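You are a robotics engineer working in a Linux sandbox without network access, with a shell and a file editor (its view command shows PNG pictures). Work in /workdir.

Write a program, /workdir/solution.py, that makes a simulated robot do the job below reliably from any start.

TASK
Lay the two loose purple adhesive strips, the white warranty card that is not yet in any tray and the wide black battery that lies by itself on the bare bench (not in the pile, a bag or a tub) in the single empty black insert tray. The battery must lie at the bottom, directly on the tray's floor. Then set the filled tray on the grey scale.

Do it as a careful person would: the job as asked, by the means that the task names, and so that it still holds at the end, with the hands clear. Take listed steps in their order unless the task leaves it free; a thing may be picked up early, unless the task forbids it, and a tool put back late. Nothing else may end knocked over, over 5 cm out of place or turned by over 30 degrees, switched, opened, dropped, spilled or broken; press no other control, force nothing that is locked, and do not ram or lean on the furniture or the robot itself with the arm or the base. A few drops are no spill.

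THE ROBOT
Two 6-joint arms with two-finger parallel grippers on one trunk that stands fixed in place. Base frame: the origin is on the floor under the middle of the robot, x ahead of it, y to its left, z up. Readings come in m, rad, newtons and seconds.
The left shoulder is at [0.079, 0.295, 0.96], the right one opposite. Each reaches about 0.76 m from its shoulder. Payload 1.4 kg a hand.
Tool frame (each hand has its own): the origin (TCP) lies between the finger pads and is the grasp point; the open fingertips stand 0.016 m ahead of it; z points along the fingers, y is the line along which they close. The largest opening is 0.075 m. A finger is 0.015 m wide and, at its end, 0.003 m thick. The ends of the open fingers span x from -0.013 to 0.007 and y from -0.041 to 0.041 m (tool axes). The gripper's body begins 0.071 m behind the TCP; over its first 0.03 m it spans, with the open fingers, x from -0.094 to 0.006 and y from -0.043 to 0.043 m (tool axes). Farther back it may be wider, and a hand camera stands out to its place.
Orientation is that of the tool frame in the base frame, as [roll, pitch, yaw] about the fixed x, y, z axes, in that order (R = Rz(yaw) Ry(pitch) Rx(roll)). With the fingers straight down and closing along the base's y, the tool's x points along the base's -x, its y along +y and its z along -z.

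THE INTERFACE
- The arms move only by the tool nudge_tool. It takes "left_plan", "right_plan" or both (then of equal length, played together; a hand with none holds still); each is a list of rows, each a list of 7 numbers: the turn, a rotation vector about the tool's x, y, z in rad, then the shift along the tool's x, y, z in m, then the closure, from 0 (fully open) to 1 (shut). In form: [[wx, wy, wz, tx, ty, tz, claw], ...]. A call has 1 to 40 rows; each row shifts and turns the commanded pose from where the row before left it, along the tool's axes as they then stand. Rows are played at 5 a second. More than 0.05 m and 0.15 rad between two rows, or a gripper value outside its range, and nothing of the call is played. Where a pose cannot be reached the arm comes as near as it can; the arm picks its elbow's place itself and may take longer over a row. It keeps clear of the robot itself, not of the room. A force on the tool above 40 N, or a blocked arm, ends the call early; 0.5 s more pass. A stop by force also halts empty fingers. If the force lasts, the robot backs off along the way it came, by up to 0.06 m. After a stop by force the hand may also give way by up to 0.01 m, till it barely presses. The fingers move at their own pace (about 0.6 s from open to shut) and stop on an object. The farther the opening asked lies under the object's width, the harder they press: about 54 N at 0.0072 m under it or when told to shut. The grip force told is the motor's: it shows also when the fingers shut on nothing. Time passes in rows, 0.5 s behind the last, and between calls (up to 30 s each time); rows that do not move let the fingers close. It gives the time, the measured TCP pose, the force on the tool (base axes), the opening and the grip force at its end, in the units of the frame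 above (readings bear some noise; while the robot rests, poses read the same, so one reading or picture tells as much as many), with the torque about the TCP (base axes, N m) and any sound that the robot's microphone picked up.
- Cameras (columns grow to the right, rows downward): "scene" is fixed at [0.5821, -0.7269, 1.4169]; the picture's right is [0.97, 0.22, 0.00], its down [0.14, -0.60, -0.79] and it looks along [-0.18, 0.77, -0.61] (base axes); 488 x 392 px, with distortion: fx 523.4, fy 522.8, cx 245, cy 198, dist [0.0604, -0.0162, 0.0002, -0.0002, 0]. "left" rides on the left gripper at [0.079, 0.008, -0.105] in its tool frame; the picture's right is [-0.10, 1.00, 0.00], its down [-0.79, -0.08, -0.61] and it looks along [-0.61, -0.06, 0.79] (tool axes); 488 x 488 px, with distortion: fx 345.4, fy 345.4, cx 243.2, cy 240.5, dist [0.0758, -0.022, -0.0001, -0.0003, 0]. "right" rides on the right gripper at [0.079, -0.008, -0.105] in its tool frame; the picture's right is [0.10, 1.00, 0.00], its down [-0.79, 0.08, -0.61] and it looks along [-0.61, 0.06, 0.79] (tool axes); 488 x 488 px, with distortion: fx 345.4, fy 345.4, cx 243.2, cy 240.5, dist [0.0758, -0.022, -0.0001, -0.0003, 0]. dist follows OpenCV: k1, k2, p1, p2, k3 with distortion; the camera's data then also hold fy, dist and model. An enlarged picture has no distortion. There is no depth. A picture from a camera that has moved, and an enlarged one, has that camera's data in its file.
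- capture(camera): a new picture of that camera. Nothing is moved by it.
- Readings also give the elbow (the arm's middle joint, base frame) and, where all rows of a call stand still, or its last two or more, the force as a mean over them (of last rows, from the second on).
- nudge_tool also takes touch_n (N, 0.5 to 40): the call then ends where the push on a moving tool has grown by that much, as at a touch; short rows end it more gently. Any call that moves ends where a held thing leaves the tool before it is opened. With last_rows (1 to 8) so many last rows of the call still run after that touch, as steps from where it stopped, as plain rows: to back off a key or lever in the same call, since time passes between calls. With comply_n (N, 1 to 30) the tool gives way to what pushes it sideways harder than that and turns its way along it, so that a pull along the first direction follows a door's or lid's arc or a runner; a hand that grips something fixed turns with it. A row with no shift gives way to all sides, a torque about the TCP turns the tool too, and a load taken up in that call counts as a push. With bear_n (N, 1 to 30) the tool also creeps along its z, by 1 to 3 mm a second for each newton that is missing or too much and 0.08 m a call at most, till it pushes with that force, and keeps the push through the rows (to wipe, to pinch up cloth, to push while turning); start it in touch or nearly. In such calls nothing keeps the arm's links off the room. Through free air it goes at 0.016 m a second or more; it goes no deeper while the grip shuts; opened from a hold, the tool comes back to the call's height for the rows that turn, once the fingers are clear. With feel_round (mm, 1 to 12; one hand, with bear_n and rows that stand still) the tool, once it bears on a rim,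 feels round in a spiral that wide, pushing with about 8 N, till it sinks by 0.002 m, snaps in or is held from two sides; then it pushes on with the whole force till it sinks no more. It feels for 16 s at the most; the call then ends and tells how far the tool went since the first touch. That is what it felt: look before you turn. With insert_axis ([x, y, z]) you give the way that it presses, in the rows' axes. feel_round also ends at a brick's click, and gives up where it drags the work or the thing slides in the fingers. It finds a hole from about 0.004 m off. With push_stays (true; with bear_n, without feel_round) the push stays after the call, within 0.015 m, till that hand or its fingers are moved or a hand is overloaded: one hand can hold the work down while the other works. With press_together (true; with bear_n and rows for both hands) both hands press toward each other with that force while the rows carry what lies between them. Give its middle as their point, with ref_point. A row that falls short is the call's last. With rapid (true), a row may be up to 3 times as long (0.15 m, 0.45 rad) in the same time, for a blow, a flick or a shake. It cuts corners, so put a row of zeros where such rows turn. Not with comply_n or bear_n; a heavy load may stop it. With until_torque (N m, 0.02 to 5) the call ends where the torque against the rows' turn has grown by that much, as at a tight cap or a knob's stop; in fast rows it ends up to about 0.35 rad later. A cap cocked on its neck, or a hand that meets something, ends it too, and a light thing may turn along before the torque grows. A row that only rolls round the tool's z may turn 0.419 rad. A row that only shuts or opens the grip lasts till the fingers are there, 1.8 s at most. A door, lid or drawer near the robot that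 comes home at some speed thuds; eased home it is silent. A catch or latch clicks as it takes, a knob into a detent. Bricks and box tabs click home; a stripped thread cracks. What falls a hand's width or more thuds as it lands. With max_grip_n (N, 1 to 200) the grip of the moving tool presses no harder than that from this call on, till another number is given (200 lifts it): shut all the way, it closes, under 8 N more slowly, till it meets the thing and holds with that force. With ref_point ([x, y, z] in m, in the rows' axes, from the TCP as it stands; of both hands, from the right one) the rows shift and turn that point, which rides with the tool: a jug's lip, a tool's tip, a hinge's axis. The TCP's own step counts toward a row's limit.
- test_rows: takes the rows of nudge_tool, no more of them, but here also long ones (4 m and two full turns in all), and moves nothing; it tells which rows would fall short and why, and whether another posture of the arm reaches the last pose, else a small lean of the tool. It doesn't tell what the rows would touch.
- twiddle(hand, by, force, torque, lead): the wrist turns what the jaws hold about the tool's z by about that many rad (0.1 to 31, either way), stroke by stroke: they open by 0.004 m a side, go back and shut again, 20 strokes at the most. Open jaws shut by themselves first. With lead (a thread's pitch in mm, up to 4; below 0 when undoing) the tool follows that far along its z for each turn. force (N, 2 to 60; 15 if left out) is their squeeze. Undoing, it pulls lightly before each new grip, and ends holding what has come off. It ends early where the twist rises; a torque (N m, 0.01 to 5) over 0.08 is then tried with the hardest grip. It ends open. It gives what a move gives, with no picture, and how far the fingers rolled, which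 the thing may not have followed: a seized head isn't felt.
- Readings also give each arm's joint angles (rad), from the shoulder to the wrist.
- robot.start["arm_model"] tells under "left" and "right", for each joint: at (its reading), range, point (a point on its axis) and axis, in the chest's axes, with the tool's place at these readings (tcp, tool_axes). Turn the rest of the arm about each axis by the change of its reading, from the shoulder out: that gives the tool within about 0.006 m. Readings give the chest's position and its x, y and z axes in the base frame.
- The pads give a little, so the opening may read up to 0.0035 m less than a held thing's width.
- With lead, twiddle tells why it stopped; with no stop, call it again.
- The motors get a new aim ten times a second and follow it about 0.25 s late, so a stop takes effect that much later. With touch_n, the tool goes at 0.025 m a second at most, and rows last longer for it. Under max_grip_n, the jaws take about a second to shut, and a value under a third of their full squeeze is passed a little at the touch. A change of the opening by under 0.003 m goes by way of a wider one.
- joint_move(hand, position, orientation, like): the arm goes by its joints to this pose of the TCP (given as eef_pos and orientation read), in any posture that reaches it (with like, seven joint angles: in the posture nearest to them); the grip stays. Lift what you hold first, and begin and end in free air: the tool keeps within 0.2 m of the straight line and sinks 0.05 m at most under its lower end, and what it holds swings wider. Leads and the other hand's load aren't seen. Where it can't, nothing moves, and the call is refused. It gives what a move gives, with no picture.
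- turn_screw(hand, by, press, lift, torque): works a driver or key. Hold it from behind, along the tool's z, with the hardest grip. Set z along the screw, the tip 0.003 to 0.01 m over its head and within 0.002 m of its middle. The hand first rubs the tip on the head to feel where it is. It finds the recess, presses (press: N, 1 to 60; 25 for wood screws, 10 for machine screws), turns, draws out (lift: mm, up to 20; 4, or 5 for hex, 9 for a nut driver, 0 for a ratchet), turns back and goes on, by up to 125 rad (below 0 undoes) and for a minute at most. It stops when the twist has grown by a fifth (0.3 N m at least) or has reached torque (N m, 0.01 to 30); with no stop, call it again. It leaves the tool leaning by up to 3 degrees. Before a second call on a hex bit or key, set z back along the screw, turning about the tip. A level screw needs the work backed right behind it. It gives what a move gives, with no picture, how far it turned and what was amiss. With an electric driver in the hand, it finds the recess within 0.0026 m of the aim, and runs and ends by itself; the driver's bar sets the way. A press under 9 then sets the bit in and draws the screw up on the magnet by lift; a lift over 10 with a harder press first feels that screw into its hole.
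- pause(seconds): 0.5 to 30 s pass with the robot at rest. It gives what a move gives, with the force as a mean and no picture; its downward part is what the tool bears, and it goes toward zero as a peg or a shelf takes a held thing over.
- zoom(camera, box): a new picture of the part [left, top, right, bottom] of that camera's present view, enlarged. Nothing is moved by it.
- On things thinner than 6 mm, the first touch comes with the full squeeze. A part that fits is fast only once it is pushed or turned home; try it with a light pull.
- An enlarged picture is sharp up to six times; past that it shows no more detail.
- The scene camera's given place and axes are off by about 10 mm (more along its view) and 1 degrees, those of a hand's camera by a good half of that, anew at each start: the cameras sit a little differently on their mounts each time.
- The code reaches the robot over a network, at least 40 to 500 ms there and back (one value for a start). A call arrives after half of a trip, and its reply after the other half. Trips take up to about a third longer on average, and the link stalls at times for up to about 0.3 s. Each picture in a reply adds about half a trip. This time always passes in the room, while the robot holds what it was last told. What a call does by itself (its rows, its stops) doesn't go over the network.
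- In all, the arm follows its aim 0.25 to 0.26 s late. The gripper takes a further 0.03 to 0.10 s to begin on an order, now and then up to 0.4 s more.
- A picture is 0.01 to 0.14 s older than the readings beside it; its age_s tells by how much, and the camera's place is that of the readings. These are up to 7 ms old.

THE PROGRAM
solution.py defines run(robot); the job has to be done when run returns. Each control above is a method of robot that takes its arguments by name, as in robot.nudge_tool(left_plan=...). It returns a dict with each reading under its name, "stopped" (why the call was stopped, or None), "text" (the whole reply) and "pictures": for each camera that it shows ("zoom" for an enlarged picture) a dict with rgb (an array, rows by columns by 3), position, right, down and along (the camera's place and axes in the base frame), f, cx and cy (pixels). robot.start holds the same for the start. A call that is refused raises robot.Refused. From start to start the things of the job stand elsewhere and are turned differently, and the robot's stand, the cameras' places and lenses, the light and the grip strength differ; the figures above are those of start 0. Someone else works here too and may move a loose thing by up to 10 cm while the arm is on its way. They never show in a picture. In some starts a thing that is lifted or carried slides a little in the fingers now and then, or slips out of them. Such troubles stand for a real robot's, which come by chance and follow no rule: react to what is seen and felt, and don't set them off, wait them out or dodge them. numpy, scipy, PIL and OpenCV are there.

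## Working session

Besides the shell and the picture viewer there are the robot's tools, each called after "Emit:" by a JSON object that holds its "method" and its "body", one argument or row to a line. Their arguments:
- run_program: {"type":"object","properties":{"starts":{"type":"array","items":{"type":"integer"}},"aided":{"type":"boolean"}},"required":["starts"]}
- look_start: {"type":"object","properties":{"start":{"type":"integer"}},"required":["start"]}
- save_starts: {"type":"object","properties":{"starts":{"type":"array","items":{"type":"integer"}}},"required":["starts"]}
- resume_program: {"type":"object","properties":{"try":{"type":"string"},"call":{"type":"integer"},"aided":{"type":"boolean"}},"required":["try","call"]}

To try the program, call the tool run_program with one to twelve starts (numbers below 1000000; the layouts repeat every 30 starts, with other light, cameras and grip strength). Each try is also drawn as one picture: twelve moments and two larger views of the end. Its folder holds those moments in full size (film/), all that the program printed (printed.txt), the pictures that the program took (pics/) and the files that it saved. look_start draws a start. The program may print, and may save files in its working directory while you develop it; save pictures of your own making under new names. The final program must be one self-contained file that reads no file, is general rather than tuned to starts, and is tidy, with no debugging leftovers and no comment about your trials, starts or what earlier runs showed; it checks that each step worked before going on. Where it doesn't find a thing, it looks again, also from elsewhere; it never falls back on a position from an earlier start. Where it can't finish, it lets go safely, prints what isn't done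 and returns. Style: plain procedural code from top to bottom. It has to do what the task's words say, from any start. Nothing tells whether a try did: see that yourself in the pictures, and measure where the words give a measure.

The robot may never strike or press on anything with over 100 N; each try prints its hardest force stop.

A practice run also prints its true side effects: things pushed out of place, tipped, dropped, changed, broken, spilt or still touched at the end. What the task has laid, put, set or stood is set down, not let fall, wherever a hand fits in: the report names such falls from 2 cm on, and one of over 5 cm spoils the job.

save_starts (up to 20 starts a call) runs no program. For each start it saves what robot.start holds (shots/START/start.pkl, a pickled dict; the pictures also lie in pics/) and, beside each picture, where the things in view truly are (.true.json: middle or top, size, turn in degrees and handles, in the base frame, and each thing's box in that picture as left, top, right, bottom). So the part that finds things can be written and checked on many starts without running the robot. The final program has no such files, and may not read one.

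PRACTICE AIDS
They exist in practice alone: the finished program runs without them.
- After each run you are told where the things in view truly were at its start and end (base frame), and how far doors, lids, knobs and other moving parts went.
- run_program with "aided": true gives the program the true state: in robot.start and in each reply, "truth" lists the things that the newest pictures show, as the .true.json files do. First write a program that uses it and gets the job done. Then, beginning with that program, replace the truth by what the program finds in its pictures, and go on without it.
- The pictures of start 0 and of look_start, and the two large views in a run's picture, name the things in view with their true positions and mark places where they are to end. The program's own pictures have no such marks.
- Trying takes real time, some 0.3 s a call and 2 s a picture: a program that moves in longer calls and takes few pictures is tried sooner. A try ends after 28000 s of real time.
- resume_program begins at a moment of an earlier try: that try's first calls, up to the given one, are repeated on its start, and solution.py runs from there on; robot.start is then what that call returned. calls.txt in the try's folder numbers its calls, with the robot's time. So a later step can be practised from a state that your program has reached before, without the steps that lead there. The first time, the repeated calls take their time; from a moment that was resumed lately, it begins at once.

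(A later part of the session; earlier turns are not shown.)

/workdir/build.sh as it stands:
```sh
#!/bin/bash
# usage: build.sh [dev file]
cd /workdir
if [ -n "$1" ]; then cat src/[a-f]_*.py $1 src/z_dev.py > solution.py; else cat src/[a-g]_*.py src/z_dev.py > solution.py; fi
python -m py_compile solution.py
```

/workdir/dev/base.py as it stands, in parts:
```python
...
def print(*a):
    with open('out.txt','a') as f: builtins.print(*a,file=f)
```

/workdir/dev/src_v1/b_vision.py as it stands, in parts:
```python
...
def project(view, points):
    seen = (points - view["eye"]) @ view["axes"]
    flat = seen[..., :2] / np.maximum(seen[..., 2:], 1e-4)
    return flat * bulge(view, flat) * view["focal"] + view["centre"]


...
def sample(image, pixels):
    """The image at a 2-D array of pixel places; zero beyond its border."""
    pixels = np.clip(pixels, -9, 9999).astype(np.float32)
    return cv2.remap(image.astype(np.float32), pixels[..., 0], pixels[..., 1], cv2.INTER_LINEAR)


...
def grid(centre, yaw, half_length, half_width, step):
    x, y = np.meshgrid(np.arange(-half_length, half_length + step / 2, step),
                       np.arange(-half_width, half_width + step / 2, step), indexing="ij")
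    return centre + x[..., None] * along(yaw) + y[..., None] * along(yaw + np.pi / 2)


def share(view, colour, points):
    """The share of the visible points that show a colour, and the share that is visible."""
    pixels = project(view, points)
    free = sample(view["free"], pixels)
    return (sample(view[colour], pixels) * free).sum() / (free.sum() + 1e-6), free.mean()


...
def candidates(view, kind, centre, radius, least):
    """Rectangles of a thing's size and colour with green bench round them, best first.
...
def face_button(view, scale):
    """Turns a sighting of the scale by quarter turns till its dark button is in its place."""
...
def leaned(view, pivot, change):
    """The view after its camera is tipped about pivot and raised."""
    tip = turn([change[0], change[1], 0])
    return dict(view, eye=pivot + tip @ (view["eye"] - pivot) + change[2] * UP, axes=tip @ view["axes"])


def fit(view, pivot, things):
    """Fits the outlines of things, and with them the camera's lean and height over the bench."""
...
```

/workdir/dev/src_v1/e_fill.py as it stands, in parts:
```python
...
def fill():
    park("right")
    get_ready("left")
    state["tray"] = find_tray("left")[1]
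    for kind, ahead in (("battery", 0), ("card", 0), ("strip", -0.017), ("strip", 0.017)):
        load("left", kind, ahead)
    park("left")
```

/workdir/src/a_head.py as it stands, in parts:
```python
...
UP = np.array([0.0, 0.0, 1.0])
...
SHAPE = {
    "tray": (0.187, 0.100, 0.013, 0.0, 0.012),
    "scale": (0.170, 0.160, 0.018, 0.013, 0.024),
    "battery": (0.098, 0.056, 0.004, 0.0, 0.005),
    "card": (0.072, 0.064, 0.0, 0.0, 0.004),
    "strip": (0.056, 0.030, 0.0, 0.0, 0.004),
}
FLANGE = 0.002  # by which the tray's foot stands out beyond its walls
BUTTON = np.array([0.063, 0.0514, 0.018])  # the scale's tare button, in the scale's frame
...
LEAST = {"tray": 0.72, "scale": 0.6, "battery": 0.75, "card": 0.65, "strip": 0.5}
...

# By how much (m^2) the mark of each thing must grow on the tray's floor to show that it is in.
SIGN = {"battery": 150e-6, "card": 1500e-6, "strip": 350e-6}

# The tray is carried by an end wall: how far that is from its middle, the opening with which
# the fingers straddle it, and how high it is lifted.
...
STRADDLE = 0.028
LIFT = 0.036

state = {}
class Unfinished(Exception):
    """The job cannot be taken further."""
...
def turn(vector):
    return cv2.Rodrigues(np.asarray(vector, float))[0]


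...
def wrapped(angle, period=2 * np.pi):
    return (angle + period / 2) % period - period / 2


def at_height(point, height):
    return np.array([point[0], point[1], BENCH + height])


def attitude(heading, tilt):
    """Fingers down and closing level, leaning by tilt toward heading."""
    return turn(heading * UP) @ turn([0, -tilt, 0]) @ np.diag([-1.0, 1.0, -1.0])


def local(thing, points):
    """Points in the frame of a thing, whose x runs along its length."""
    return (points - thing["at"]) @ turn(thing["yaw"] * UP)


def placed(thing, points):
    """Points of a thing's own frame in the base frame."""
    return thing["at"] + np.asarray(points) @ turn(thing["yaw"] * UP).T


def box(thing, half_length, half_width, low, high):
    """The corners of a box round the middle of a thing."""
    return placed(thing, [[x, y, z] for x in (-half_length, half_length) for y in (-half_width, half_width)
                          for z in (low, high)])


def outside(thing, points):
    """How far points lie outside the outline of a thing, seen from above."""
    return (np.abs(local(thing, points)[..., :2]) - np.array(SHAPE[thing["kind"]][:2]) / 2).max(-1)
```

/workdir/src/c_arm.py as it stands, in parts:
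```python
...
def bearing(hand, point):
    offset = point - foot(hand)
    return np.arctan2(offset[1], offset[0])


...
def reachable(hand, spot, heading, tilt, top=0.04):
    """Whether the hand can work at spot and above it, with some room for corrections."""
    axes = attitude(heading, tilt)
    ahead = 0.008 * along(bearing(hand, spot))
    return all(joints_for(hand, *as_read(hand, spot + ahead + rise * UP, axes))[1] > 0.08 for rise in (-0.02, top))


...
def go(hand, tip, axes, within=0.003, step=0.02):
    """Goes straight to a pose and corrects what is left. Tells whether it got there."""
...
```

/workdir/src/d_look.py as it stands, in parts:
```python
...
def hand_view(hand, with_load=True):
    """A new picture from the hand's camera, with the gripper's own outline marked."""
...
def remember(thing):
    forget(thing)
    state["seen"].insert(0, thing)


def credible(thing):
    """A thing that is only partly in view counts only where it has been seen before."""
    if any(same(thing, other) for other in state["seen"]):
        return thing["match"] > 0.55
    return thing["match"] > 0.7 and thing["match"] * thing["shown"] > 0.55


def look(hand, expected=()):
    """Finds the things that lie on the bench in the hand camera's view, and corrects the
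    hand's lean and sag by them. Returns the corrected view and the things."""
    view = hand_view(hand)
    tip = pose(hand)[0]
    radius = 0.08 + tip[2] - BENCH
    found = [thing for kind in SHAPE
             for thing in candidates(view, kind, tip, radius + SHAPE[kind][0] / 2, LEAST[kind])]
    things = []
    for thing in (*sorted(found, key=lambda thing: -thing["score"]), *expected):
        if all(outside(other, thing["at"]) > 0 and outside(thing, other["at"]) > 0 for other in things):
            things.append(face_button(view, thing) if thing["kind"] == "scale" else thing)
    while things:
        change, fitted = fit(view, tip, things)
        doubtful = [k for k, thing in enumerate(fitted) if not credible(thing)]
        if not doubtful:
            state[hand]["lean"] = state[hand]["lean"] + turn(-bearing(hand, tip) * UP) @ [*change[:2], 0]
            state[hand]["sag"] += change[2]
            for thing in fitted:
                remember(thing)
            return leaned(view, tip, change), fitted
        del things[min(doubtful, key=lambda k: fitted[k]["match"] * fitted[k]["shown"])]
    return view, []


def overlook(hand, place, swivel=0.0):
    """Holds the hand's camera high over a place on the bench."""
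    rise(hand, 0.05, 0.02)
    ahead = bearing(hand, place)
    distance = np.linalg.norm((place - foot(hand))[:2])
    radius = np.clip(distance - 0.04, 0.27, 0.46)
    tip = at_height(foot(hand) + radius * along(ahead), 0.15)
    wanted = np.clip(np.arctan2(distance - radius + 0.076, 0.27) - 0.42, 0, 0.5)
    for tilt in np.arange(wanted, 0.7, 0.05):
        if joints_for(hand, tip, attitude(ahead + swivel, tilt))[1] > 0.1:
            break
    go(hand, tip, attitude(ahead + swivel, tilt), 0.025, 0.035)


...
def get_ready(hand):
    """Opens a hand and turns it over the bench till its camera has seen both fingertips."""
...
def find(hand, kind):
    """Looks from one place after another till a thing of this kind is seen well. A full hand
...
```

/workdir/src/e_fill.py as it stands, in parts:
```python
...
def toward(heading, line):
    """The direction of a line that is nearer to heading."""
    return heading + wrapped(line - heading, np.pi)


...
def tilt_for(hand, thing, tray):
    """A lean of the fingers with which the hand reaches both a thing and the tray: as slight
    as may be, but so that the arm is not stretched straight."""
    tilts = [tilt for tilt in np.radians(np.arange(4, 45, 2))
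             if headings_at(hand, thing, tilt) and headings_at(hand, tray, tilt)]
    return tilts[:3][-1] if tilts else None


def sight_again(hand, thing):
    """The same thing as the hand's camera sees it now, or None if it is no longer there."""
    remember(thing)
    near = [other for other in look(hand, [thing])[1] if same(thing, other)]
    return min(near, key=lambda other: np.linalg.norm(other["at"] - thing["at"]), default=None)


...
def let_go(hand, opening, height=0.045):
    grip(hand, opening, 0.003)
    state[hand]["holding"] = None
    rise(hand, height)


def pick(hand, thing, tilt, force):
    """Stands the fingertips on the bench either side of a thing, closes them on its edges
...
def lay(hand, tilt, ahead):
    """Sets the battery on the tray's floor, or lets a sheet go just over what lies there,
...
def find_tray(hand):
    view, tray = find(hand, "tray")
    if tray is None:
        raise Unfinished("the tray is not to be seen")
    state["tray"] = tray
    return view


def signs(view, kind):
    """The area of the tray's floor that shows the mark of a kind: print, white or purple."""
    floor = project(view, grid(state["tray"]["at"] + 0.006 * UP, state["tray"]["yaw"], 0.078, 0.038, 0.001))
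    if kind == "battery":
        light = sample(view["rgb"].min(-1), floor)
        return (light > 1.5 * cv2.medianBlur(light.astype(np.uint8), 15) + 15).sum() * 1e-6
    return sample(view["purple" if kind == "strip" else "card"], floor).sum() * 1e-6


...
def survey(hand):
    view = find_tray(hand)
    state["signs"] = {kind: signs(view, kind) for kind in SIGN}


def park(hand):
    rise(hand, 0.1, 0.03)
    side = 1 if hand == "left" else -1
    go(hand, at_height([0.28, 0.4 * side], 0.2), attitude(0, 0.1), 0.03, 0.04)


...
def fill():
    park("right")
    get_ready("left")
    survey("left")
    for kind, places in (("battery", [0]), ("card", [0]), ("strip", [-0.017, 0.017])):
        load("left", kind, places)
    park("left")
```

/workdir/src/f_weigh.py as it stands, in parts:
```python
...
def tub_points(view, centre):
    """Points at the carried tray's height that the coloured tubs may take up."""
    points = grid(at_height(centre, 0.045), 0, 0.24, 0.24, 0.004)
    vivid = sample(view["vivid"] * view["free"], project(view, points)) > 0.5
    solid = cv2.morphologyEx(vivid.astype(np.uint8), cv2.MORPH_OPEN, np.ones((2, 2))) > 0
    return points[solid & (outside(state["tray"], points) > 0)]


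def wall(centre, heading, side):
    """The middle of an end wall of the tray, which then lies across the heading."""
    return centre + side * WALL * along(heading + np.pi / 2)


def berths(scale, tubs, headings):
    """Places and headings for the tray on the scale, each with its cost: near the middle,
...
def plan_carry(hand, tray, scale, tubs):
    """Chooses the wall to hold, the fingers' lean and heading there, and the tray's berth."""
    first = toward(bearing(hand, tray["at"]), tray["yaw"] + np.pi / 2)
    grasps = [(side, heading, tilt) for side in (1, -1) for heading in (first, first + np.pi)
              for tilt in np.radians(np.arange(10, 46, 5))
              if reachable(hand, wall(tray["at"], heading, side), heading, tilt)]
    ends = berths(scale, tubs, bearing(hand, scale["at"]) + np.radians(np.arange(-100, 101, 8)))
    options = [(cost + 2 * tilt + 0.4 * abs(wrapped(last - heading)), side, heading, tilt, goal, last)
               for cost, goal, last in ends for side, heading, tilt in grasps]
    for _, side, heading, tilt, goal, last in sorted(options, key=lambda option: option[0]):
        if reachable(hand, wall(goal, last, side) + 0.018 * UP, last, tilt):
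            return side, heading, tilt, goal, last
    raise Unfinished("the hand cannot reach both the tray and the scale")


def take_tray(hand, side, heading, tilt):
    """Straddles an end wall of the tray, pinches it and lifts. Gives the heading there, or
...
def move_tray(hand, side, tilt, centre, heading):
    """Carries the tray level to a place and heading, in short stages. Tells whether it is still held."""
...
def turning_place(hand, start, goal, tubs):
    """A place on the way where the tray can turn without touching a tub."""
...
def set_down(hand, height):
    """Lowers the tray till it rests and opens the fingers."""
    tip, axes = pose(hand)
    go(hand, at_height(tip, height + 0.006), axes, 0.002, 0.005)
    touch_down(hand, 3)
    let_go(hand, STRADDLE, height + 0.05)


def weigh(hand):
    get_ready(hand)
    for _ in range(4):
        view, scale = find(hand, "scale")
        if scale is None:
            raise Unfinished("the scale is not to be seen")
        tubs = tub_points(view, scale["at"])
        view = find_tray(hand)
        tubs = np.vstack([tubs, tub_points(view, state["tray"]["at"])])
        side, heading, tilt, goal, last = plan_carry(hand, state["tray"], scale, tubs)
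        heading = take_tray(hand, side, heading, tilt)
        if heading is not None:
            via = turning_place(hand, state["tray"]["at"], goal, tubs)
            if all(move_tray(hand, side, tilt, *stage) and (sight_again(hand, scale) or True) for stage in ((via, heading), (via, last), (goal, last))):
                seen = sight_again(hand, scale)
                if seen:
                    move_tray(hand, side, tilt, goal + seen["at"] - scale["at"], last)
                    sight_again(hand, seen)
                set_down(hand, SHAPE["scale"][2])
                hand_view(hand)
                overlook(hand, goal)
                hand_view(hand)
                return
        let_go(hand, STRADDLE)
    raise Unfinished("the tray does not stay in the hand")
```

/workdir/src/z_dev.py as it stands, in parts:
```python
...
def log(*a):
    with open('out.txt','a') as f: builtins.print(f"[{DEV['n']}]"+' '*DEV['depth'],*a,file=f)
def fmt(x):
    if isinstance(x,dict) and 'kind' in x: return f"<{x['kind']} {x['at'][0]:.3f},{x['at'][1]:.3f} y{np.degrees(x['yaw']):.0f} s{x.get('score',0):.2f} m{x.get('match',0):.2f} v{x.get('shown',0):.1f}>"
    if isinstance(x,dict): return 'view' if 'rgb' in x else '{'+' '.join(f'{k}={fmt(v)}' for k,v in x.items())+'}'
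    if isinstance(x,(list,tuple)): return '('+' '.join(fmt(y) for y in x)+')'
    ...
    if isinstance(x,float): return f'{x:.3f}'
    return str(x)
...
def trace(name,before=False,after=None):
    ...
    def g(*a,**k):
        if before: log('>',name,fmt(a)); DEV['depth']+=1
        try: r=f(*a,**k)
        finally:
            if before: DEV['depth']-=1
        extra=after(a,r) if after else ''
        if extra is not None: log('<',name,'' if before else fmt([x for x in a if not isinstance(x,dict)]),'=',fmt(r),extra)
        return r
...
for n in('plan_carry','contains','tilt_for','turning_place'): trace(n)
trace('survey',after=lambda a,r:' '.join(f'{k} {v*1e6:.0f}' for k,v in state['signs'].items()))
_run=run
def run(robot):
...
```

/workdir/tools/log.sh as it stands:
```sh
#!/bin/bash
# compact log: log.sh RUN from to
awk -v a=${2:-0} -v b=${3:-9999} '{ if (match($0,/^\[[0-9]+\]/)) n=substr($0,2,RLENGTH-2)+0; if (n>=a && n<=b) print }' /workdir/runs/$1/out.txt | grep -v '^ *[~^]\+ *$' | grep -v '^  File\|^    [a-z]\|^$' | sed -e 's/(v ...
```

```bash
cd /workdir && python - <<'EOF'
def sub(path, old, new):
    s=open(path).read(); assert s.count(old)==1,(path,old,s.count(old)); open(path,'w').write(s.replace(old,new))
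H,V,A,D,E,F,Z=['src/'+n+'.py' for n in 'a_head b_vision c_arm d_look e_fill f_weigh z_dev'.split()]
sub(H,'''
# By how much (m^2) the mark of each thing must grow on the tray's floor to show that it is in.
SIGN = {"battery": 150e-6, "card": 1500e-6, "strip": 350e-6}
''','')
sub(H,'LIFT = 0.036','LIFT = 0.044')
sub(H,'FLANGE =','FLOOR = (0.166, 0.083)  # the inside of the tray\nFLANGE =')
open(V,'a').write('''def fine_print(view, thing, half_length, half_width, height):
    """What is printed round the middle of a thing, as if seen from straight above, by millimetres."""
    pixels = project(view, grid(at_height(thing["at"], height), thing["yaw"], half_length, half_width, 0.001))
    free = sample(view["free"], pixels)
    light = np.log(sample(view["rgb"][..., 1], pixels) + 30) * free
    sharp, dull = (cv2.GaussianBlur(light, (0, 0), s) / (cv2.GaussianBlur(free, (0, 0), s) + 1e-3) for s in (0.7, 2))
    return np.tanh(20 * (sharp - dull) * free)


def recognise(view, tray, thing):
    """The place in or by the tray that is most like the print on a thing."""
    whole = fine_print(view, tray, 0.16, 0.16, 0.006)
    grain = np.random.default_rng(0).normal(0, 0.2, whole.shape).astype(np.float32)
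    sightings = []
    for degrees in range(0, 360, 2):
        turned = cv2.warpAffine(whole, cv2.getRotationMatrix2D((160, 160), -degrees, 1), whole.shape)
        _, score, _, corner = cv2.minMaxLoc(cv2.matchTemplate(turned + grain, thing["print"], cv2.TM_CCOEFF_NORMED))
        frame = dict(tray, yaw=tray["yaw"] + np.radians(degrees))
        middle = (corner[::-1] + np.array(thing["print"].shape) // 2 - 160) / 1000
        sightings.append(dict(thing, at=placed(frame, [*middle, 0]), yaw=frame["yaw"], score=score))
    return max(sightings, key=lambda sighting: sighting["score"])


''')
s=open(D).read()
a=s.index('    found = [thing for kind in SHAPE'); b=s.index('def overlook')
s=s[:a]+'''    found = [face_button(view, thing) if kind == "scale" else thing for kind in SHAPE
             for thing in candidates(view, kind, tip, radius + SHAPE[kind][0] / 2, LEAST[kind])]
    pool = [*expected, *sorted(found, key=lambda thing: -thing["score"])]
    while pool:
        things = []
        for thing in pool:
            if all(outside(other, thing["at"]) > 0 and outside(thing, other["at"]) > 0 for other in things):
                things.append(thing)
        change, fitted = fit(view, tip, things)
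        doubtful = [k for k, thing in enumerate(fitted) if not credible(thing)]
        if not doubtful:
            state[hand]["lean"] = state[hand]["lean"] + turn(-bearing(hand, tip) * UP) @ [*change[:2], 0]
            state[hand]["sag"] += change[2]
            for thing in fitted:
                remember(thing)
            return leaned(view, tip, change), fitted
        worst = things[min(doubtful, key=lambda k: fitted[k]["match"] * fitted[k]["shown"])]
        pool = [thing for thing in pool if thing is not worst]
    return view, []


'''+s[b:]
open(D,'w').write(s)
s=open(E).read()
a=s.index('def signs'); b=s.index('def park')
s=s[:a]+'''def count_inside(hand, thing):
    """How many things like this one show on the tray's floor. Strips go by their purple area."""
    view = find_tray(hand)
    tray = state["tray"]
    if thing["kind"] == "strip":
        purple = share(view, "purple", grid(tray["at"] + 0.006 * UP, tray["yaw"], *np.divide(FLOOR, 2), 0.001))[0]
        return int(purple > 0.05) + int(purple > 0.135)
    seen = recognise(view, tray, thing)
    corners = local(tray, box(seen, *np.divide(SHAPE[thing["kind"]][:2], 2), 0, 0))
    return int(seen["score"] > 0.42 and (np.abs(corners[:, :2]) < np.divide(FLOOR, 2) + 0.004).all())


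def load(hand, kind, places):
    """Lays things of a kind at places along the tray, till it shows them all or none of those
    taken up is left on the bench."""
    inside = taken = 0
    for attempt in range(4 + 3 * len(places)):
        view, thing = find(hand, kind)
        if thing is None and taken >= len(places):
            return
        if thing is None:
            raise Unfinished(f"no loose {kind} is to be seen")
        length, width, height = SHAPE[kind][:3]
        rim = 0.003 if kind == "card" else -0.003
        thing = dict(thing, print=fine_print(view, thing, length / 2 + rim, width / 2 + rim, height))
        tilt = tilt_for(hand, thing, state["tray"])
        if tilt is None:
            raise Unfinished(f"the {kind} is out of reach")
        if pick(hand, thing, tilt, 6 if attempt - taken < 2 else 9):
            taken += 1
            lay(hand, tilt, places[inside])
            inside = count_inside(hand, thing)
            if inside >= len(places):
                return
    raise Unfinished(f"the {kind} does not stay in the hand")


'''+s[b:]
s=s.replace('    survey("left")\n','    find_tray("left")\n')
open(E,'w').write(s)
sub(F,'''    first = toward(bearing(hand, tray["at"]), tray["yaw"] + np.pi / 2)
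    grasps = [(side, heading, tilt) for side in (1, -1) for heading in (first, first + np.pi)
              for tilt in np.radians(np.arange(10, 46, 5))
              if reachable(hand, wall(tray["at"], heading, side), heading, tilt)]
    ends = berths(scale, tubs, bearing(hand, scale["at"]) + np.radians(np.arange(-100, 101, 8)))
    options = [(cost + 2 * tilt + 0.4 * abs(wrapped(last - heading)), side, heading, tilt, goal, last)
               for cost, goal, last in ends for side, heading, tilt in grasps]
    for _, side, heading, tilt, goal, last in sorted(options, key=lambda option: option[0]):
        if reachable(hand, wall(goal, last, side) + 0.018 * UP, last, tilt):
            return side, heading, tilt, goal, last
''','''    first = toward(bearing(hand, tray["at"]), tray["yaw"] + np.pi / 2)
    ends = list(berths(scale, tubs, bearing(hand, scale["at"]) + np.radians(np.arange(-100, 101, 8))))
    for spare in (0.08, 0):
        grasps = [(side, heading, tilt) for side in (1, -1) for heading in (first, first + np.pi)
                  for tilt in np.radians(np.arange(10, 41, 5))
                  if reachable(hand, wall(tray["at"], heading, side), heading, tilt - spare)]
        options = [(cost + 2 * tilt + 0.4 * abs(wrapped(last - heading)), side, heading, tilt, goal, last)
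                   for cost, goal, last in ends for side, heading, tilt in grasps]
        for _, side, heading, tilt, goal, last in sorted(options, key=lambda option: option[0]):
            if reachable(hand, wall(goal, last, side) + 0.018 * UP, last, tilt - spare):
                return side, heading, tilt, goal, last
''')
s=open(F).read()
a=s.index('def weigh')
s=s[:a]+'''def try_berth(hand, scale, side, tilt, goal, heading):
    """Looks at the scale from where the hand will set the tray down, as the tray will hide it
    then. Gives the berth and the scale as they show from there."""
    for height in (0.1, 0.06):
        go(hand, at_height(wall(goal, heading, side), height), attitude(heading, tilt), 0.01, 0.03)
        seen = sight_again(hand, scale)
        if seen is None:
            return (None, None) if height == 0.1 else (goal, scale)
        goal, scale = goal + seen["at"] - scale["at"], seen
    return goal, scale


def weigh(hand):
    get_ready(hand)
    for _ in range(5):
        tubs = tub_points(find_tray(hand), state["tray"]["at"])
        view, scale = find(hand, "scale")
        if scale is None:
            raise Unfinished("the scale is not to be seen")
        tubs = np.vstack([tubs, tub_points(view, scale["at"])])
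        side, heading, tilt, goal, last = plan_carry(hand, state["tray"], scale, tubs)
        goal, scale = try_berth(hand, scale, side, tilt, goal, last)
        if goal is None:
            continue
        at_berth = {key: state[hand][key] for key in ("lean", "sag")}
        find_tray(hand)
        heading = take_tray(hand, side, heading, tilt)
        if heading is not None:
            via = turning_place(hand, state["tray"]["at"], goal, tubs)
            if move_tray(hand, side, tilt, via, heading) and move_tray(hand, side, tilt, via, last):
                hand_view(hand)
                state[hand].update(at_berth)
                if move_tray(hand, side, tilt, via, last) and hand_view(hand) and move_tray(hand, side, tilt, goal, last):
                    hand_view(hand)
                    set_down(hand, SHAPE["scale"][2])
                    hand_view(hand)
                    overlook(hand, goal)
                    hand_view(hand)
                    return
        let_go(hand, STRADDLE)
    raise Unfinished("the tray does not stay in the hand")


'''
open(F,'w').write(s)
sub(Z,"\ntrace('survey',after=lambda a,r:' '.join(f'{k} {v*1e6:.0f}' for k,v in state['signs'].items()))","\nfor n in('count_inside','try_berth'): trace(n)\ntrace('recognise',after=lambda a,r:fmt(local(a[1],r['at'])))")
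sub(Z,"else fmt([x for x in a if not isinstance(x,dict)])","else fmt([x for x in a if not isinstance(x,(dict,list))])")
EOF
./build.sh
cat > tools/sum.py <<'EOF'
import sys,re,pickle,numpy as np,glob,os
# one line a run: counts, stops, true moves
for run in sys.argv[1:]:
    run=os.path.basename(run); txt=open(f'/workdir/runs/{run}/out.txt').read()
    ev=[]
    for line in txt.split('\n'):
        m=re.match(r'\[(\d+)\] *(.*)',line)
        if not m: 
            if 'Unfinished' in line and 'raise' not in line or 'Error' in line: ev.append('!!'+line[-60:])
            continue
        n,r=m.groups()
        if r.startswith('> pick'): ev.append(re.search(r'<(\w)',r).group(1).upper()+n)
        elif r.startswith('< pick = False'): ev.append('miss')
        elif r.startswith('< recognise'): ev.append('r'+re.search(r' s([-\d.]+)',r).group(1)[1:])
        elif r.startswith('< count_inside'): ev.append('in'+re.search(r'= (\d)',r).group(1))
        elif r.startswith('STOPPED'): ev.append('L' if 'held thing' in r else 'STOP'+n)
        elif 'MISS' in r: ev.append('MISS'+n)
        elif r.startswith('< grips') and '= False' in r: ev.append('LOST'+n)
        elif r.startswith('> take_tray'): ev.append('T'+n)
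        elif r.startswith('< find = (None'): ev.append('none'+n)
        elif r.startswith('> push_in') or r.startswith('> tidy'): ev.append('PUSH'+n)
        elif r.startswith('END'): ev.append('end'+n)
    L=pickle.load(open(f'/workdir/runs/{run}/log.pkl','rb')); last={}; out=[]; tilts=[]
    for l in L:
        hold=l['hand'].get('holding')
        for t in l['truth'] or []:
            k=t['name']
            if k not in('insert tray','check scale','wide battery','warranty card') or t['centre'][1]>0.5: continue
            c=np.array(t['centre'])
            if k=='insert tray' and hold=='tray': tilts.append(f"{t['tilt']}/{(t['foot_top_z'][0]-.76)*1000:.0f}")
            if hold and (k.endswith(hold) or hold=='tray' and k!='check scale'): last.pop(k,None); continue
            if k in last and np.linalg.norm(c-last[k][1])>0.006 and l['cam']!='scene': out.append(f"{k.split()[-1]} {last[k][0]}->{l['n']} {((c-last[k][1])*1000).round().astype(int).tolist()}".replace(', ',','))
            last[k]=(l['n'],c)
    print(run[4:],' '.join(ev),'| tilt',' '.join(tilts),'|','; '.join(out))
EOF
```

```text
(no output)
```

Emit:
{"method": "run_program", "body": {
  "starts": [27,4,7,8,9,11],
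  "aided": true
}}

```text
start 27: the program ran to its end; ended at 390 s after 246 calls; force stops 0; side effects: none; picture: runs/026_start27/film.png
truly, at the start (base frame, m): wide battery middle [0.552, -0.056, 0.762], turned -45.0 degrees; insert top [0.43, 0.079, 0.762], turned -45.0 degrees; adhesive strip middle [0.605, 0.11, 0.76], its own corners [[0.573, 0.104, 0.76], [0.592, 0.081, 0.76], [0.636, 0.116, 0.76], [0.617, 0.139, 0.76]], 100% lying open; adhesive strip middle [0.64, 0.082, 0.76], its own corners [[0.61, 0.07, 0.76], [0.633, 0.051, 0.76], [0.67, 0.093, 0.76], [0.647, 0.113, 0.76]], 100% lying open; warranty card middle [0.559, 0.163, 0.76], its own corners [[0.511, 0.156, 0.76], [0.56, 0.115, 0.76], [0.606, 0.17, 0.76], [0.557, 0.211, 0.76]], 100% lying open; insert tray middle [0.431, 0.078, 0.767], turned -45.0 degrees; check scale middle [0.719, -0.276, 0.769], turned -150.0 degrees; check scale tare button middle [0.643, -0.249, 0.779], slid to -0.0 (shut 0.0, open 0.002); phone battery middle [0.637, 0.37, 0.821], turned -173.0 degrees; phone battery middle [0.639, 0.37, 0.816], turned -170.0 degrees; phone battery middle [0.638, 0.366, 0.807], turned -165.0 degrees; phone battery middle [0.639, 0.369, 0.812], turned -169.0 degrees; phone battery middle [0.642, 0.367, 0.803], turned -164.0 degrees; phone battery middle [0.641, 0.363, 0.794], turned -156.0 degrees; phone battery middle [0.642, 0.367, 0.798], turned -163.0 degrees; phone battery middle [0.642, 0.361, 0.789], turned -157.0 degrees
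truly, at the end (base frame, m): wide battery middle [0.701, -0.294, 0.782], turned -131.0 degrees; insert top [0.702, -0.294, 0.78], turned -132.0 degrees; adhesive strip middle [0.666, -0.32, 0.785], its own corners [[0.654, -0.29, 0.785], [0.635, -0.314, 0.785], [0.679, -0.349, 0.785], [0.697, -0.326, 0.785]], 100% lying open; adhesive strip middle [0.687, -0.293, 0.785], its own corners [[0.677, -0.263, 0.785], [0.657, -0.286, 0.785], [0.698, -0.323, 0.785], [0.718, -0.301, 0.785]], 100% lying open; warranty card middle [0.678, -0.305, 0.784], its own corners [[0.726, -0.299, 0.785], [0.678, -0.256, 0.784], [0.63, -0.31, 0.784], [0.678, -0.353, 0.784]], 100% lying open; insert tray middle [0.701, -0.295, 0.785], turned -132.0 degrees; check scale middle [0.719, -0.276, 0.769], turned -150.0 degrees; phone battery middle [0.637, 0.37, 0.821], turned -173.0 degrees; phone battery middle [0.639, 0.37, 0.816], turned -170.0 degrees; phone battery middle [0.639, 0.369, 0.812], turned -169.0 degrees; phone battery middle [0.638, 0.366, 0.807], turned -165.0 degrees; phone battery middle [0.642, 0.367, 0.803], turned -164.0 degrees; phone battery middle [0.642, 0.367, 0.798], turned -163.0 degrees; phone battery middle [0.641, 0.363, 0.794], turned -156.0 degrees; phone battery middle [0.642, 0.361, 0.789], turned -157.0 degrees; phone battery middle [0.642, 0.359, 0.785], turned -157.0 degrees
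truly, parts that move: check scale tare button slides from 0 (shut) to 2 (open) mm: -0 at the start, -0 to -0 on the way, -0 at the end

start 4: the program ran to its end; ended at 384 s after 248 calls; force stops 0; side effects: none; picture: runs/026_start4/film.png
truly, at the start (base frame, m): wide battery middle [0.516, -0.021, 0.762], turned -45.0 degrees; insert top [0.395, 0.115, 0.762], turned -45.0 degrees; adhesive strip middle [0.569, 0.145, 0.76], its own corners [[0.538, 0.139, 0.76], [0.557, 0.116, 0.76], [0.6, 0.151, 0.76], [0.581, 0.174, 0.76]], 100% lying open; adhesive strip middle [0.605, 0.117, 0.76], its own corners [[0.575, 0.106, 0.76], [0.597, 0.086, 0.76], [0.634, 0.128, 0.76], [0.612, 0.148, 0.76]], 100% lying open; warranty card middle [0.523, 0.198, 0.76], its own corners [[0.476, 0.191, 0.76], [0.525, 0.15, 0.76], [0.571, 0.205, 0.76], [0.522, 0.246, 0.76]], 100% lying open; insert tray middle [0.396, 0.113, 0.767], turned -45.0 degrees; check scale middle [0.593, -0.206, 0.769], turned 138.0 degrees; phone battery middle [0.601, 0.405, 0.821], turned -173.0 degrees; phone battery middle [0.603, 0.406, 0.816], turned -170.0 degrees; phone battery middle [0.603, 0.401, 0.807], turned -165.0 degrees; phone battery middle [0.604, 0.405, 0.812], turned -169.0 degrees; phone battery middle [0.606, 0.403, 0.803], turned -164.0 degrees; phone battery middle [0.606, 0.398, 0.794], turned -156.0 degrees; phone battery middle [0.606, 0.403, 0.798], turned -163.0 degrees; phone battery middle [0.606, 0.397, 0.789], turned -157.0 degrees; phone battery middle [0.607, 0.395, 0.785], turned -157.0 degrees
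truly, at the end (base frame, m): wide battery middle [0.39, 0.119, 0.764], turned -44.0 degrees; insert top [0.394, 0.115, 0.762], turned -45.0 degrees; adhesive strip middle [0.382, 0.126, 0.767], its own corners [[0.352, 0.116, 0.767], [0.374, 0.095, 0.767], [0.412, 0.136, 0.767], [0.391, 0.156, 0.767]], 100% lying open; adhesive strip middle [0.408, 0.101, 0.767], its own corners [[0.377, 0.092, 0.767], [0.398, 0.071, 0.767], [0.438, 0.11, 0.767], [0.417, 0.131, 0.767]], 100% lying open; warranty card middle [0.386, 0.108, 0.766], its own corners [[0.338, 0.111, 0.766], [0.383, 0.156, 0.766], [0.434, 0.106, 0.766], [0.389, 0.06, 0.766]], 100% lying open; insert tray middle [0.396, 0.113, 0.767], turned -45.0 degrees; check scale middle [0.593, -0.206, 0.769], turned 138.0 degrees; front filled anti-static bag middle [0.272, 0.67, 0.764]; phone battery middle [0.601, 0.405, 0.821], turned -173.0 degrees; phone battery middle [0.603, 0.406, 0.816], turned -170.0 degrees; phone battery middle [0.608, 0.439, 0.825], turned -89.0 degrees; phone battery middle [0.604, 0.405, 0.812], turned -169.0 degrees; phone battery middle [0.603, 0.401, 0.807], turned -165.0 degrees; phone battery middle [0.606, 0.403, 0.803], turned -164.0 degrees; phone battery middle [0.606, 0.403, 0.798], turned -163.0 degrees; phone battery middle [0.606, 0.398, 0.794], turned -156.0 degrees
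truly, parts that move: check scale tare button slides from 0 (shut) to 2 (open) mm: -0 at the start, -0 to -0 on the way, -0 at the end
EXC

start 7: the program ran to its end; ended at 203 s after 122 calls; force stops 0; side effects: card is still touched; picture: runs/026_start7/film.png
truly, at the start (base frame, m): wide battery middle [0.445, -0.021, 0.762], turned -45.0 degrees; insert top [0.324, 0.115, 0.762], turned -45.0 degrees; adhesive strip middle [0.499, 0.145, 0.76], its own corners [[0.467, 0.139, 0.76], [0.486, 0.116, 0.76], [0.53, 0.151, 0.76], [0.511, 0.174, 0.76]], 100% lying open; adhesive strip middle [0.534, 0.117, 0.76], its own corners [[0.504, 0.105, 0.76], [0.527, 0.086, 0.76], [0.564, 0.128, 0.76], [0.541, 0.148, 0.76]], 100% lying open; warranty card middle [0.453, 0.198, 0.76], its own corners [[0.405, 0.191, 0.76], [0.454, 0.15, 0.76], [0.5, 0.205, 0.76], [0.451, 0.246, 0.76]], 100% lying open; insert tray middle [0.325, 0.113, 0.767], turned -45.0 degrees; check scale middle [0.569, -0.184, 0.769], turned 101.0 degrees; phone battery middle [0.531, 0.405, 0.821], turned -173.0 degrees; phone battery middle [0.533, 0.406, 0.816], turned -170.0 degrees; phone battery middle [0.532, 0.401, 0.807], turned -165.0 degrees; phone battery middle [0.533, 0.405, 0.812], turned -169.0 degrees; phone battery middle [0.536, 0.403, 0.803], turned -164.0 degrees; phone battery middle [0.535, 0.398, 0.794], turned -156.0 degrees; phone battery middle [0.536, 0.402, 0.798], turned -163.0 degrees; phone battery middle [0.536, 0.396, 0.789], turned -157.0 degrees; phone battery middle [0.536, 0.394, 0.785], turned -157.0 degrees
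truly, at the end (base frame, m): wide battery middle [0.323, 0.115, 0.764], turned -45.0 degrees; insert top [0.324, 0.115, 0.762], turned -45.0 degrees; adhesive strip middle [0.534, 0.117, 0.76], its own corners [[0.504, 0.105, 0.76], [0.527, 0.086, 0.76], [0.564, 0.128, 0.76], [0.541, 0.148, 0.76]], 100% lying open; warranty card middle [0.358, 0.198, 0.927], its own corners [[0.334, 0.234, 0.922], [0.314, 0.185, 0.918], [0.383, 0.169, 0.906], [0.401, 0.213, 0.93]], 84% lying open; insert tray middle [0.325, 0.113, 0.767], turned -45.0 degrees; check scale middle [0.569, -0.184, 0.769], turned 101.0 degrees; phone battery middle [0.536, 0.393, 0.776], turned -151.0 degrees; phone battery middle [0.535, 0.393, 0.771], turned -150.0 degrees; phone battery middle [0.532, 0.402, 0.762], turned -145.0 degrees; phone battery middle [0.537, 0.438, 0.825], turned -89.0 degrees; phone battery middle [0.61, 0.062, 0.765], turned 45.0 degrees; returns tub middle [0.626, 0.046, 0.785], turned -45.0 degrees; phone battery middle [0.642, 0.03, 0.765], turned 46.0 degrees; packed carton middle [0.761, 0.191, 0.811], turned -55.0 degrees; packed carton middle [0.763, 0.186, 0.791], turned -50.0 degrees; black blister tray middle [0.678, 0.485, 0.908], turned -74.0 degrees
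truly, parts that move: check scale tare button slides from 0 (shut) to 2 (open) mm: -0 at the start, -0 to -0 on the way, -0 at the end
EXC

start 8: the program ran to its end; ended at 297 s after 177 calls; force stops 0; side effects: none; picture: runs/026_start8/film.png
truly, at the start (base frame, m): wide battery middle [0.481, -0.056, 0.762], turned -45.0 degrees; insert top [0.359, 0.079, 0.762], turned -45.0 degrees; adhesive strip middle [0.534, 0.11, 0.76], its own corners [[0.503, 0.104, 0.76], [0.522, 0.081, 0.76], [0.565, 0.116, 0.76], [0.546, 0.139, 0.76]], 100% lying open; adhesive strip middle [0.569, 0.082, 0.76], its own corners [[0.54, 0.07, 0.76], [0.562, 0.051, 0.76], [0.599, 0.093, 0.76], [0.576, 0.113, 0.76]], 100% lying open; warranty card middle [0.488, 0.163, 0.76], its own corners [[0.44, 0.156, 0.76], [0.489, 0.115, 0.76], [0.535, 0.17, 0.76], [0.486, 0.211, 0.76]], 100% lying open; insert tray middle [0.361, 0.078, 0.767], turned -45.0 degrees; check scale middle [0.617, -0.271, 0.769], turned -13.0 degrees; phone battery middle [0.566, 0.37, 0.821], turned -173.0 degrees; phone battery middle [0.568, 0.37, 0.816], turned -170.0 degrees; phone battery middle [0.567, 0.366, 0.807], turned -165.0 degrees; phone battery middle [0.569, 0.369, 0.812], turned -169.0 degrees; phone battery middle [0.571, 0.367, 0.803], turned -164.0 degrees; phone battery middle [0.571, 0.363, 0.794], turned -156.0 degrees; phone battery middle [0.571, 0.367, 0.798], turned -163.0 degrees; phone battery middle [0.571, 0.361, 0.789], turned -157.0 degrees; phone battery middle [0.571, 0.359, 0.785], turned -157.0 degrees
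truly, at the end (base frame, m): wide battery middle [0.362, 0.08, 0.764], turned -43.0 degrees; insert top [0.36, 0.079, 0.762], turned -45.0 degrees; adhesive strip middle [0.372, 0.066, 0.767], its own corners [[0.342, 0.055, 0.767], [0.365, 0.035, 0.767], [0.402, 0.077, 0.767], [0.38, 0.097, 0.767]], 100% lying open; adhesive strip middle [0.351, 0.093, 0.767], its own corners [[0.322, 0.079, 0.767], [0.346, 0.061, 0.767], [0.38, 0.106, 0.767], [0.356, 0.124, 0.767]], 100% lying open; warranty card middle [0.365, 0.083, 0.766], its own corners [[0.36, 0.131, 0.766], [0.317, 0.084, 0.766], [0.369, 0.035, 0.766], [0.413, 0.082, 0.766]], 100% lying open; insert tray middle [0.361, 0.078, 0.767], turned -45.0 degrees; check scale middle [0.617, -0.271, 0.769], turned -13.0 degrees; phone battery middle [0.566, 0.37, 0.821], turned -173.0 degrees; phone battery middle [0.573, 0.403, 0.825], turned -89.0 degrees; phone battery middle [0.568, 0.37, 0.816], turned -170.0 degrees; phone battery middle [0.569, 0.369, 0.812], turned -169.0 degrees; phone battery middle [0.567, 0.366, 0.807], turned -165.0 degrees; phone battery middle [0.571, 0.367, 0.803], turned -164.0 degrees; phone battery middle [0.571, 0.367, 0.798], turned -163.0 degrees; phone battery middle [0.571, 0.363, 0.794], turned -156.0 degrees; phone battery middle [0.571, 0.361, 0.789], turned -157.0 degrees
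truly, parts that move: check scale tare button slides from 0 (shut) to 2 (open) mm: -0 at the start, -0 to -0 on the way, -0 at the end
EXC

start 9: the program ran to its end; ended at 346 s after 224 calls; force stops 0; side effects: none; picture: runs/026_start9/film.png
truly, at the start (base frame, m): wide battery middle [0.481, -0.056, 0.762], turned -45.0 degrees; insert top [0.359, 0.079, 0.762], turned -45.0 degrees; adhesive strip middle [0.534, 0.11, 0.76], its own corners [[0.503, 0.104, 0.76], [0.522, 0.081, 0.76], [0.565, 0.116, 0.76], [0.546, 0.139, 0.76]], 100% lying open; adhesive strip middle [0.569, 0.082, 0.76], its own corners [[0.54, 0.07, 0.76], [0.562, 0.051, 0.76], [0.599, 0.093, 0.76], [0.576, 0.113, 0.76]], 100% lying open; warranty card middle [0.488, 0.163, 0.76], its own corners [[0.44, 0.156, 0.76], [0.489, 0.115, 0.76], [0.535, 0.17, 0.76], [0.486, 0.211, 0.76]], 100% lying open; insert tray middle [0.361, 0.078, 0.767], turned -45.0 degrees; check scale middle [0.591, -0.261, 0.769], turned -130.0 degrees; phone battery middle [0.566, 0.37, 0.821], turned -173.0 degrees; phone battery middle [0.568, 0.37, 0.816], turned -170.0 degrees; phone battery middle [0.567, 0.366, 0.807], turned -165.0 degrees; phone battery middle [0.569, 0.369, 0.812], turned -169.0 degrees; phone battery middle [0.571, 0.367, 0.803], turned -164.0 degrees; phone battery middle [0.571, 0.363, 0.794], turned -156.0 degrees; phone battery middle [0.571, 0.367, 0.798], turned -163.0 degrees; phone battery middle [0.571, 0.361, 0.789], turned -157.0 degrees; phone battery middle [0.571, 0.359, 0.785], turned -157.0 degrees
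truly, at the end (base frame, m): wide battery middle [0.606, -0.256, 0.782], turned -108.0 degrees; insert top [0.605, -0.253, 0.78], turned -108.0 degrees; adhesive strip middle [0.608, -0.238, 0.785], its own corners [[0.585, -0.215, 0.785], [0.576, -0.244, 0.785], [0.63, -0.261, 0.785], [0.639, -0.232, 0.785]], 100% lying open; adhesive strip middle [0.597, -0.273, 0.786], its own corners [[0.574, -0.251, 0.785], [0.566, -0.28, 0.786], [0.62, -0.295, 0.786], [0.628, -0.266, 0.785]], 100% lying open; warranty card middle [0.604, -0.253, 0.785], its own corners [[0.647, -0.231, 0.785], [0.587, -0.208, 0.784], [0.562, -0.276, 0.784], [0.621, -0.298, 0.784]], 100% lying open; insert tray middle [0.604, -0.255, 0.785], turned -108.0 degrees; check scale middle [0.591, -0.261, 0.769], turned -130.0 degrees; front filled anti-static bag middle [0.237, 0.634, 0.764]; short battery middle [0.567, 0.421, 0.821], turned -81.0 degrees; phone battery middle [0.566, 0.37, 0.821], turned -173.0 degrees; phone battery middle [0.573, 0.403, 0.825], turned -89.0 degrees; phone battery middle [0.568, 0.37, 0.816], turned -170.0 degrees; check scale tare button middle [0.51, -0.26, 0.779], slid to -0.0 (shut 0.0, open 0.002); phone battery middle [0.569, 0.369, 0.812], turned -169.0 degrees; phone battery middle [0.567, 0.366, 0.807], turned -165.0 degrees; phone battery middle [0.571, 0.367, 0.803], turned -164.0 degrees
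truly, parts that move: check scale tare button slides from 0 (shut) to 2 (open) mm: -0 at the start, -0 to -0 on the way, -0 at the end

start 11: the program ran to its end; ended at 348 s after 229 calls; force stops 0; side effects: none; picture: runs/026_start11/film.png
truly, at the start (base frame, m): wide battery middle [0.516, -0.092, 0.762], turned -45.0 degrees; insert top [0.395, 0.044, 0.762], turned -45.0 degrees; adhesive strip middle [0.569, 0.074, 0.76], its own corners [[0.538, 0.068, 0.76], [0.557, 0.045, 0.76], [0.6, 0.08, 0.76], [0.582, 0.104, 0.76]], 100% lying open; adhesive strip middle [0.605, 0.046, 0.76], its own corners [[0.575, 0.035, 0.76], [0.598, 0.015, 0.76], [0.634, 0.057, 0.76], [0.612, 0.077, 0.76]], 100% lying open; warranty card middle [0.523, 0.127, 0.76], its own corners [[0.476, 0.12, 0.76], [0.525, 0.079, 0.76], [0.571, 0.134, 0.76], [0.522, 0.175, 0.76]], 100% lying open; insert tray middle [0.396, 0.042, 0.767], turned -45.0 degrees; check scale middle [0.651, -0.332, 0.769], turned 78.0 degrees; short battery middle [0.597, 0.387, 0.767], turned -57.0 degrees; short battery middle [0.595, 0.388, 0.762], turned -56.0 degrees; phone battery middle [0.68, -0.008, 0.765], turned 45.0 degrees; returns tub middle [0.697, -0.025, 0.785], turned -45.0 degrees; phone battery middle [0.713, -0.041, 0.765], turned 46.0 degrees; check scale tare button middle [0.723, -0.294, 0.779], slid to -0.0 (shut 0.0, open 0.002)
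truly, at the end (base frame, m): wide battery middle [0.64, -0.339, 0.782], turned -48.0 degrees; insert top [0.643, -0.34, 0.78], turned -48.0 degrees; adhesive strip middle [0.634, -0.329, 0.785], its own corners [[0.603, -0.337, 0.785], [0.623, -0.359, 0.785], [0.665, -0.322, 0.785], [0.644, -0.3, 0.785]], 100% lying open; adhesive strip middle [0.656, -0.353, 0.785], its own corners [[0.625, -0.36, 0.785], [0.644, -0.383, 0.785], [0.687, -0.347, 0.785], [0.667, -0.324, 0.785]], 100% lying open; warranty card middle [0.643, -0.342, 0.785], its own corners [[0.646, -0.294, 0.785], [0.595, -0.333, 0.785], [0.639, -0.39, 0.784], [0.69, -0.35, 0.784]], 100% lying open; insert tray middle [0.645, -0.342, 0.785], turned -48.0 degrees; check scale middle [0.651, -0.332, 0.769], turned 78.0 degrees
truly, parts that move: check scale tare button slides from 0 (shut) to 2 (open) mm: -0 at the start, -0 to -0 on the way, -0 at the end
```

```bash
cd /workdir && python tools/sum.py runs/026_*; tools/log.sh 026_start4 165 260 170 | grep -v TRUTH | head -40; echo; tools/log.sh 026_start8 155 200 170 | grep -v TRUTH | head -30
```

```text
start11 B10 r.68 in1 C50 L r.81 in1 S91 in1 S126 in2 T183 end229 | tilt 2/31 4/33 4/32 | 
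start27 B19 r.64 in1 C56 r.82 in1 S95 in1 S135 in2 T191 end246 | tilt 5/29 6/32 6/32 | 
start4 B10 r.72 in1 C41 r.50 in0 C89 r.79 in1 S118 in1 S156 in2 !!<run_path>.Unfinished: the scale is not to be seen end248 | tilt  | 
start7 B15 L LOST34 r.34 in0 B41 r.72 in1 C74 !!_path>.Unfinished: the hand cannot be lined up with the tray end122 | tilt  | 
start8 B10 r.69 in1 C40 r.74 in1 S76 in1 S109 in2 !!<run_path>.Unfinished: the scale is not to be seen end177 | tilt  | card 129->138 [5,5,0]
start9 B10 r.78 in1 C46 r.72 in1 S79 in1 S118 in2 T179 end224 | tilt 1/39 2/37 1/32 | 
[171] < press_evenly None tip=[.610,.106,-.000] Fz=5.8 w=.0747
[176] < left_behind False tip=[.612,.106,.038] Fz=-2.3 w=.0444
[176] < pick = True 
[176] > lay (left .489 .017)
[178] < look (<tray .401,.099 y134 s1.05 m0.97 v0.3>)) lean=[-2. 4.7] sag=-8.2 h=38
[181] < look (<tray .401,.098 y134 s1.05 m1.00 v0.3>)) lean=[-2. 4.5] sag=-8.8 h=35
[187] < lay = None 
[187] > find (left tray)
[190] < look (<tray .403,.099 y133 s1.04 m0.91 v0.7>)) lean=[-1.7 3.8] sag=3.3 h=169
[190] < find = <tray .403,.099 y133 s1.04 m0.91 v0.7>) 
[190] < count_inside 2 
[190] < load = None 
[191] > weigh (right)
[196] < learn_mount None None
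[200] < learn_mount None None
[205] < learn_mount None None
[209] < learn_mount None ([.069,-.002,-.111] R)
[209] > find (right tray)
[211] < look (<tray .406,.118 y135 s1.06 m0.91 v1.0>)) lean=[ 1.7 -6.3] sag=-3.7 h=155
[211] < find = <tray .406,.118 y135 s1.06 m0.91 v1.0>) 
[211] > find (right scale)
[215] < look (<scale .607,-.229 y321 s0.81 m0.83 v0.9>)) lean=[-8.1 -4.8] sag=-5.3 h=144
[217] < look (<scale .602,-.206 y409 s0.92 m1.00 v0.9>)) lean=[ 0.5 -3.9] sag=-0.8 h=149
[219] < look (<scale .606,-.228 y321 s0.94 m0.80 v0.9>)) lean=[-8.3 -3.9] sag=-2.3 h=148
[221] < look (<scale .602,-.205 y409 s0.95 m1.00 v0.9>)) lean=[ 0.5 -3.5] sag=0.1 h=152
[223] < look (<tray .399,.112 y136 s0.97 m1.00 v0.6> <scale .600,-.205 y47 s0.75 m1.00 v0.2>)) lean=[ 1.8 -4.6] sag=3.8 h=138
[225] < look (<scale .582,-.210 y49 s0.79 m1.00 v0.8>)) lean=[ 1.3 -8.8] sag=25.5 h=182
[230] < look ()) lean=[ 1.3 -8.8] sag=25.5 h=167
[232] < look ()) lean=[ 1.3 -8.8] sag=25.5 h=135
[234] < look ()) lean=[ 1.3 -8.8] sag=25.5 h=153
[236] < look ()) lean=[ 1.3 -8.8] sag=25.5 h=161
[238] < look ()) lean=[ 1.3 -8.8] sag=25.5 h=147
[240] < look ()) lean=[ 1.3 -8.8] sag=25.5 h=139
[242] < look ()) lean=[ 1.3 -8.8] sag=25.5 h=160
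[244] < look (<scale .600,-.223 y321 s0.60 m0.79 v0.8>)) lean=[-7.9 -3.2] sag=8.2 h=135
[246] < look (<scale .603,-.204 y409 s0.78 m1.00 v0.9>)) lean=[ 0.4 -2.6] sag=-1.4 h=133
[248] < look (<tray .411,.116 y137 s0.97 m1.00 v0.5>)) lean=[ 0. -4.1] sag=-0.4 h=154
[248] < find = (None None) 
[248] Traceback (most recent call last):
<run_path>.Unfinished: the scale is not to be seen

[155] < look (<scale .624,-.271 y437 s0.96 m1.00 v0.9>)) lean=[-0. -3.2] sag=1.5 h=160
[157] < look (<tray .370,.084 y136 s0.98 m0.96 v0.8>)) lean=[-0.3 -4.1] sag=5.7 h=153
[159] < look (<tray .367,.078 y136 s0.97 m0.97 v0.4> <scale .640,-.269 y347 s0.92 m1.00 v0.4>)) lean=[-0.4 -4.2] sag=6.4 h=158
[161] < look (<scale .623,-.270 y437 s0.83 m1.00 v0.9>)) lean=[ 0.1 -3. ] sag=3.4 h=148
[163] < look (<tray .372,.080 y136 s1.07 m0.87 v1.0>)) lean=[-0.1 -6. ] sag=-2.3 h=145
[165] < look (<tray .372,.070 y137 s0.99 m0.76 v0.4> <scale .647,-.269 y347 s0.71 m1.00 v0.1>)) lean=[-2.2 -6.6] sag=-2.5 h=146
[167] < look (<scale .623,-.270 y437 s0.86 m1.00 v1.0>)) lean=[-0. -3.1] sag=2.7 h=160
[169] < look (<scale .628,-.274 y347 s0.99 m0.81 v0.9>)) lean=[-1.6 -8.8] sag=-19.1 h=117
[171] < look (<scale .624,-.271 y437 s0.98 m1.00 v1.0>)) lean=[ 0.4 -3.4] sag=1.0 h=170
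[173] < look (<scale .635,-.263 y348 s0.95 m1.00 v0.7>)) lean=[-1.2 -4.4] sag=6.2 h=141
[175] < look (<scale .623,-.272 y437 s0.82 m1.00 v0.9>)) lean=[-0.1 -2.9] sag=2.9 h=150
[177] < look (<tray .376,.079 y136 s0.92 m0.93 v0.8>)) lean=[-0.9 -3.9] sag=-0.5 h=151
[177] < find = (None None) 
[177] Traceback (most recent call last):
<run_path>.Unfinished: the scale is not to be seen
[177] END cpu 41 batt[.362,0.08,.764] y-43 t0 stri[.372,.066,.767] stri[.351,.093,.767] card[.365,.083,.766] tray[.361,.078,.767] y-45 t0
```

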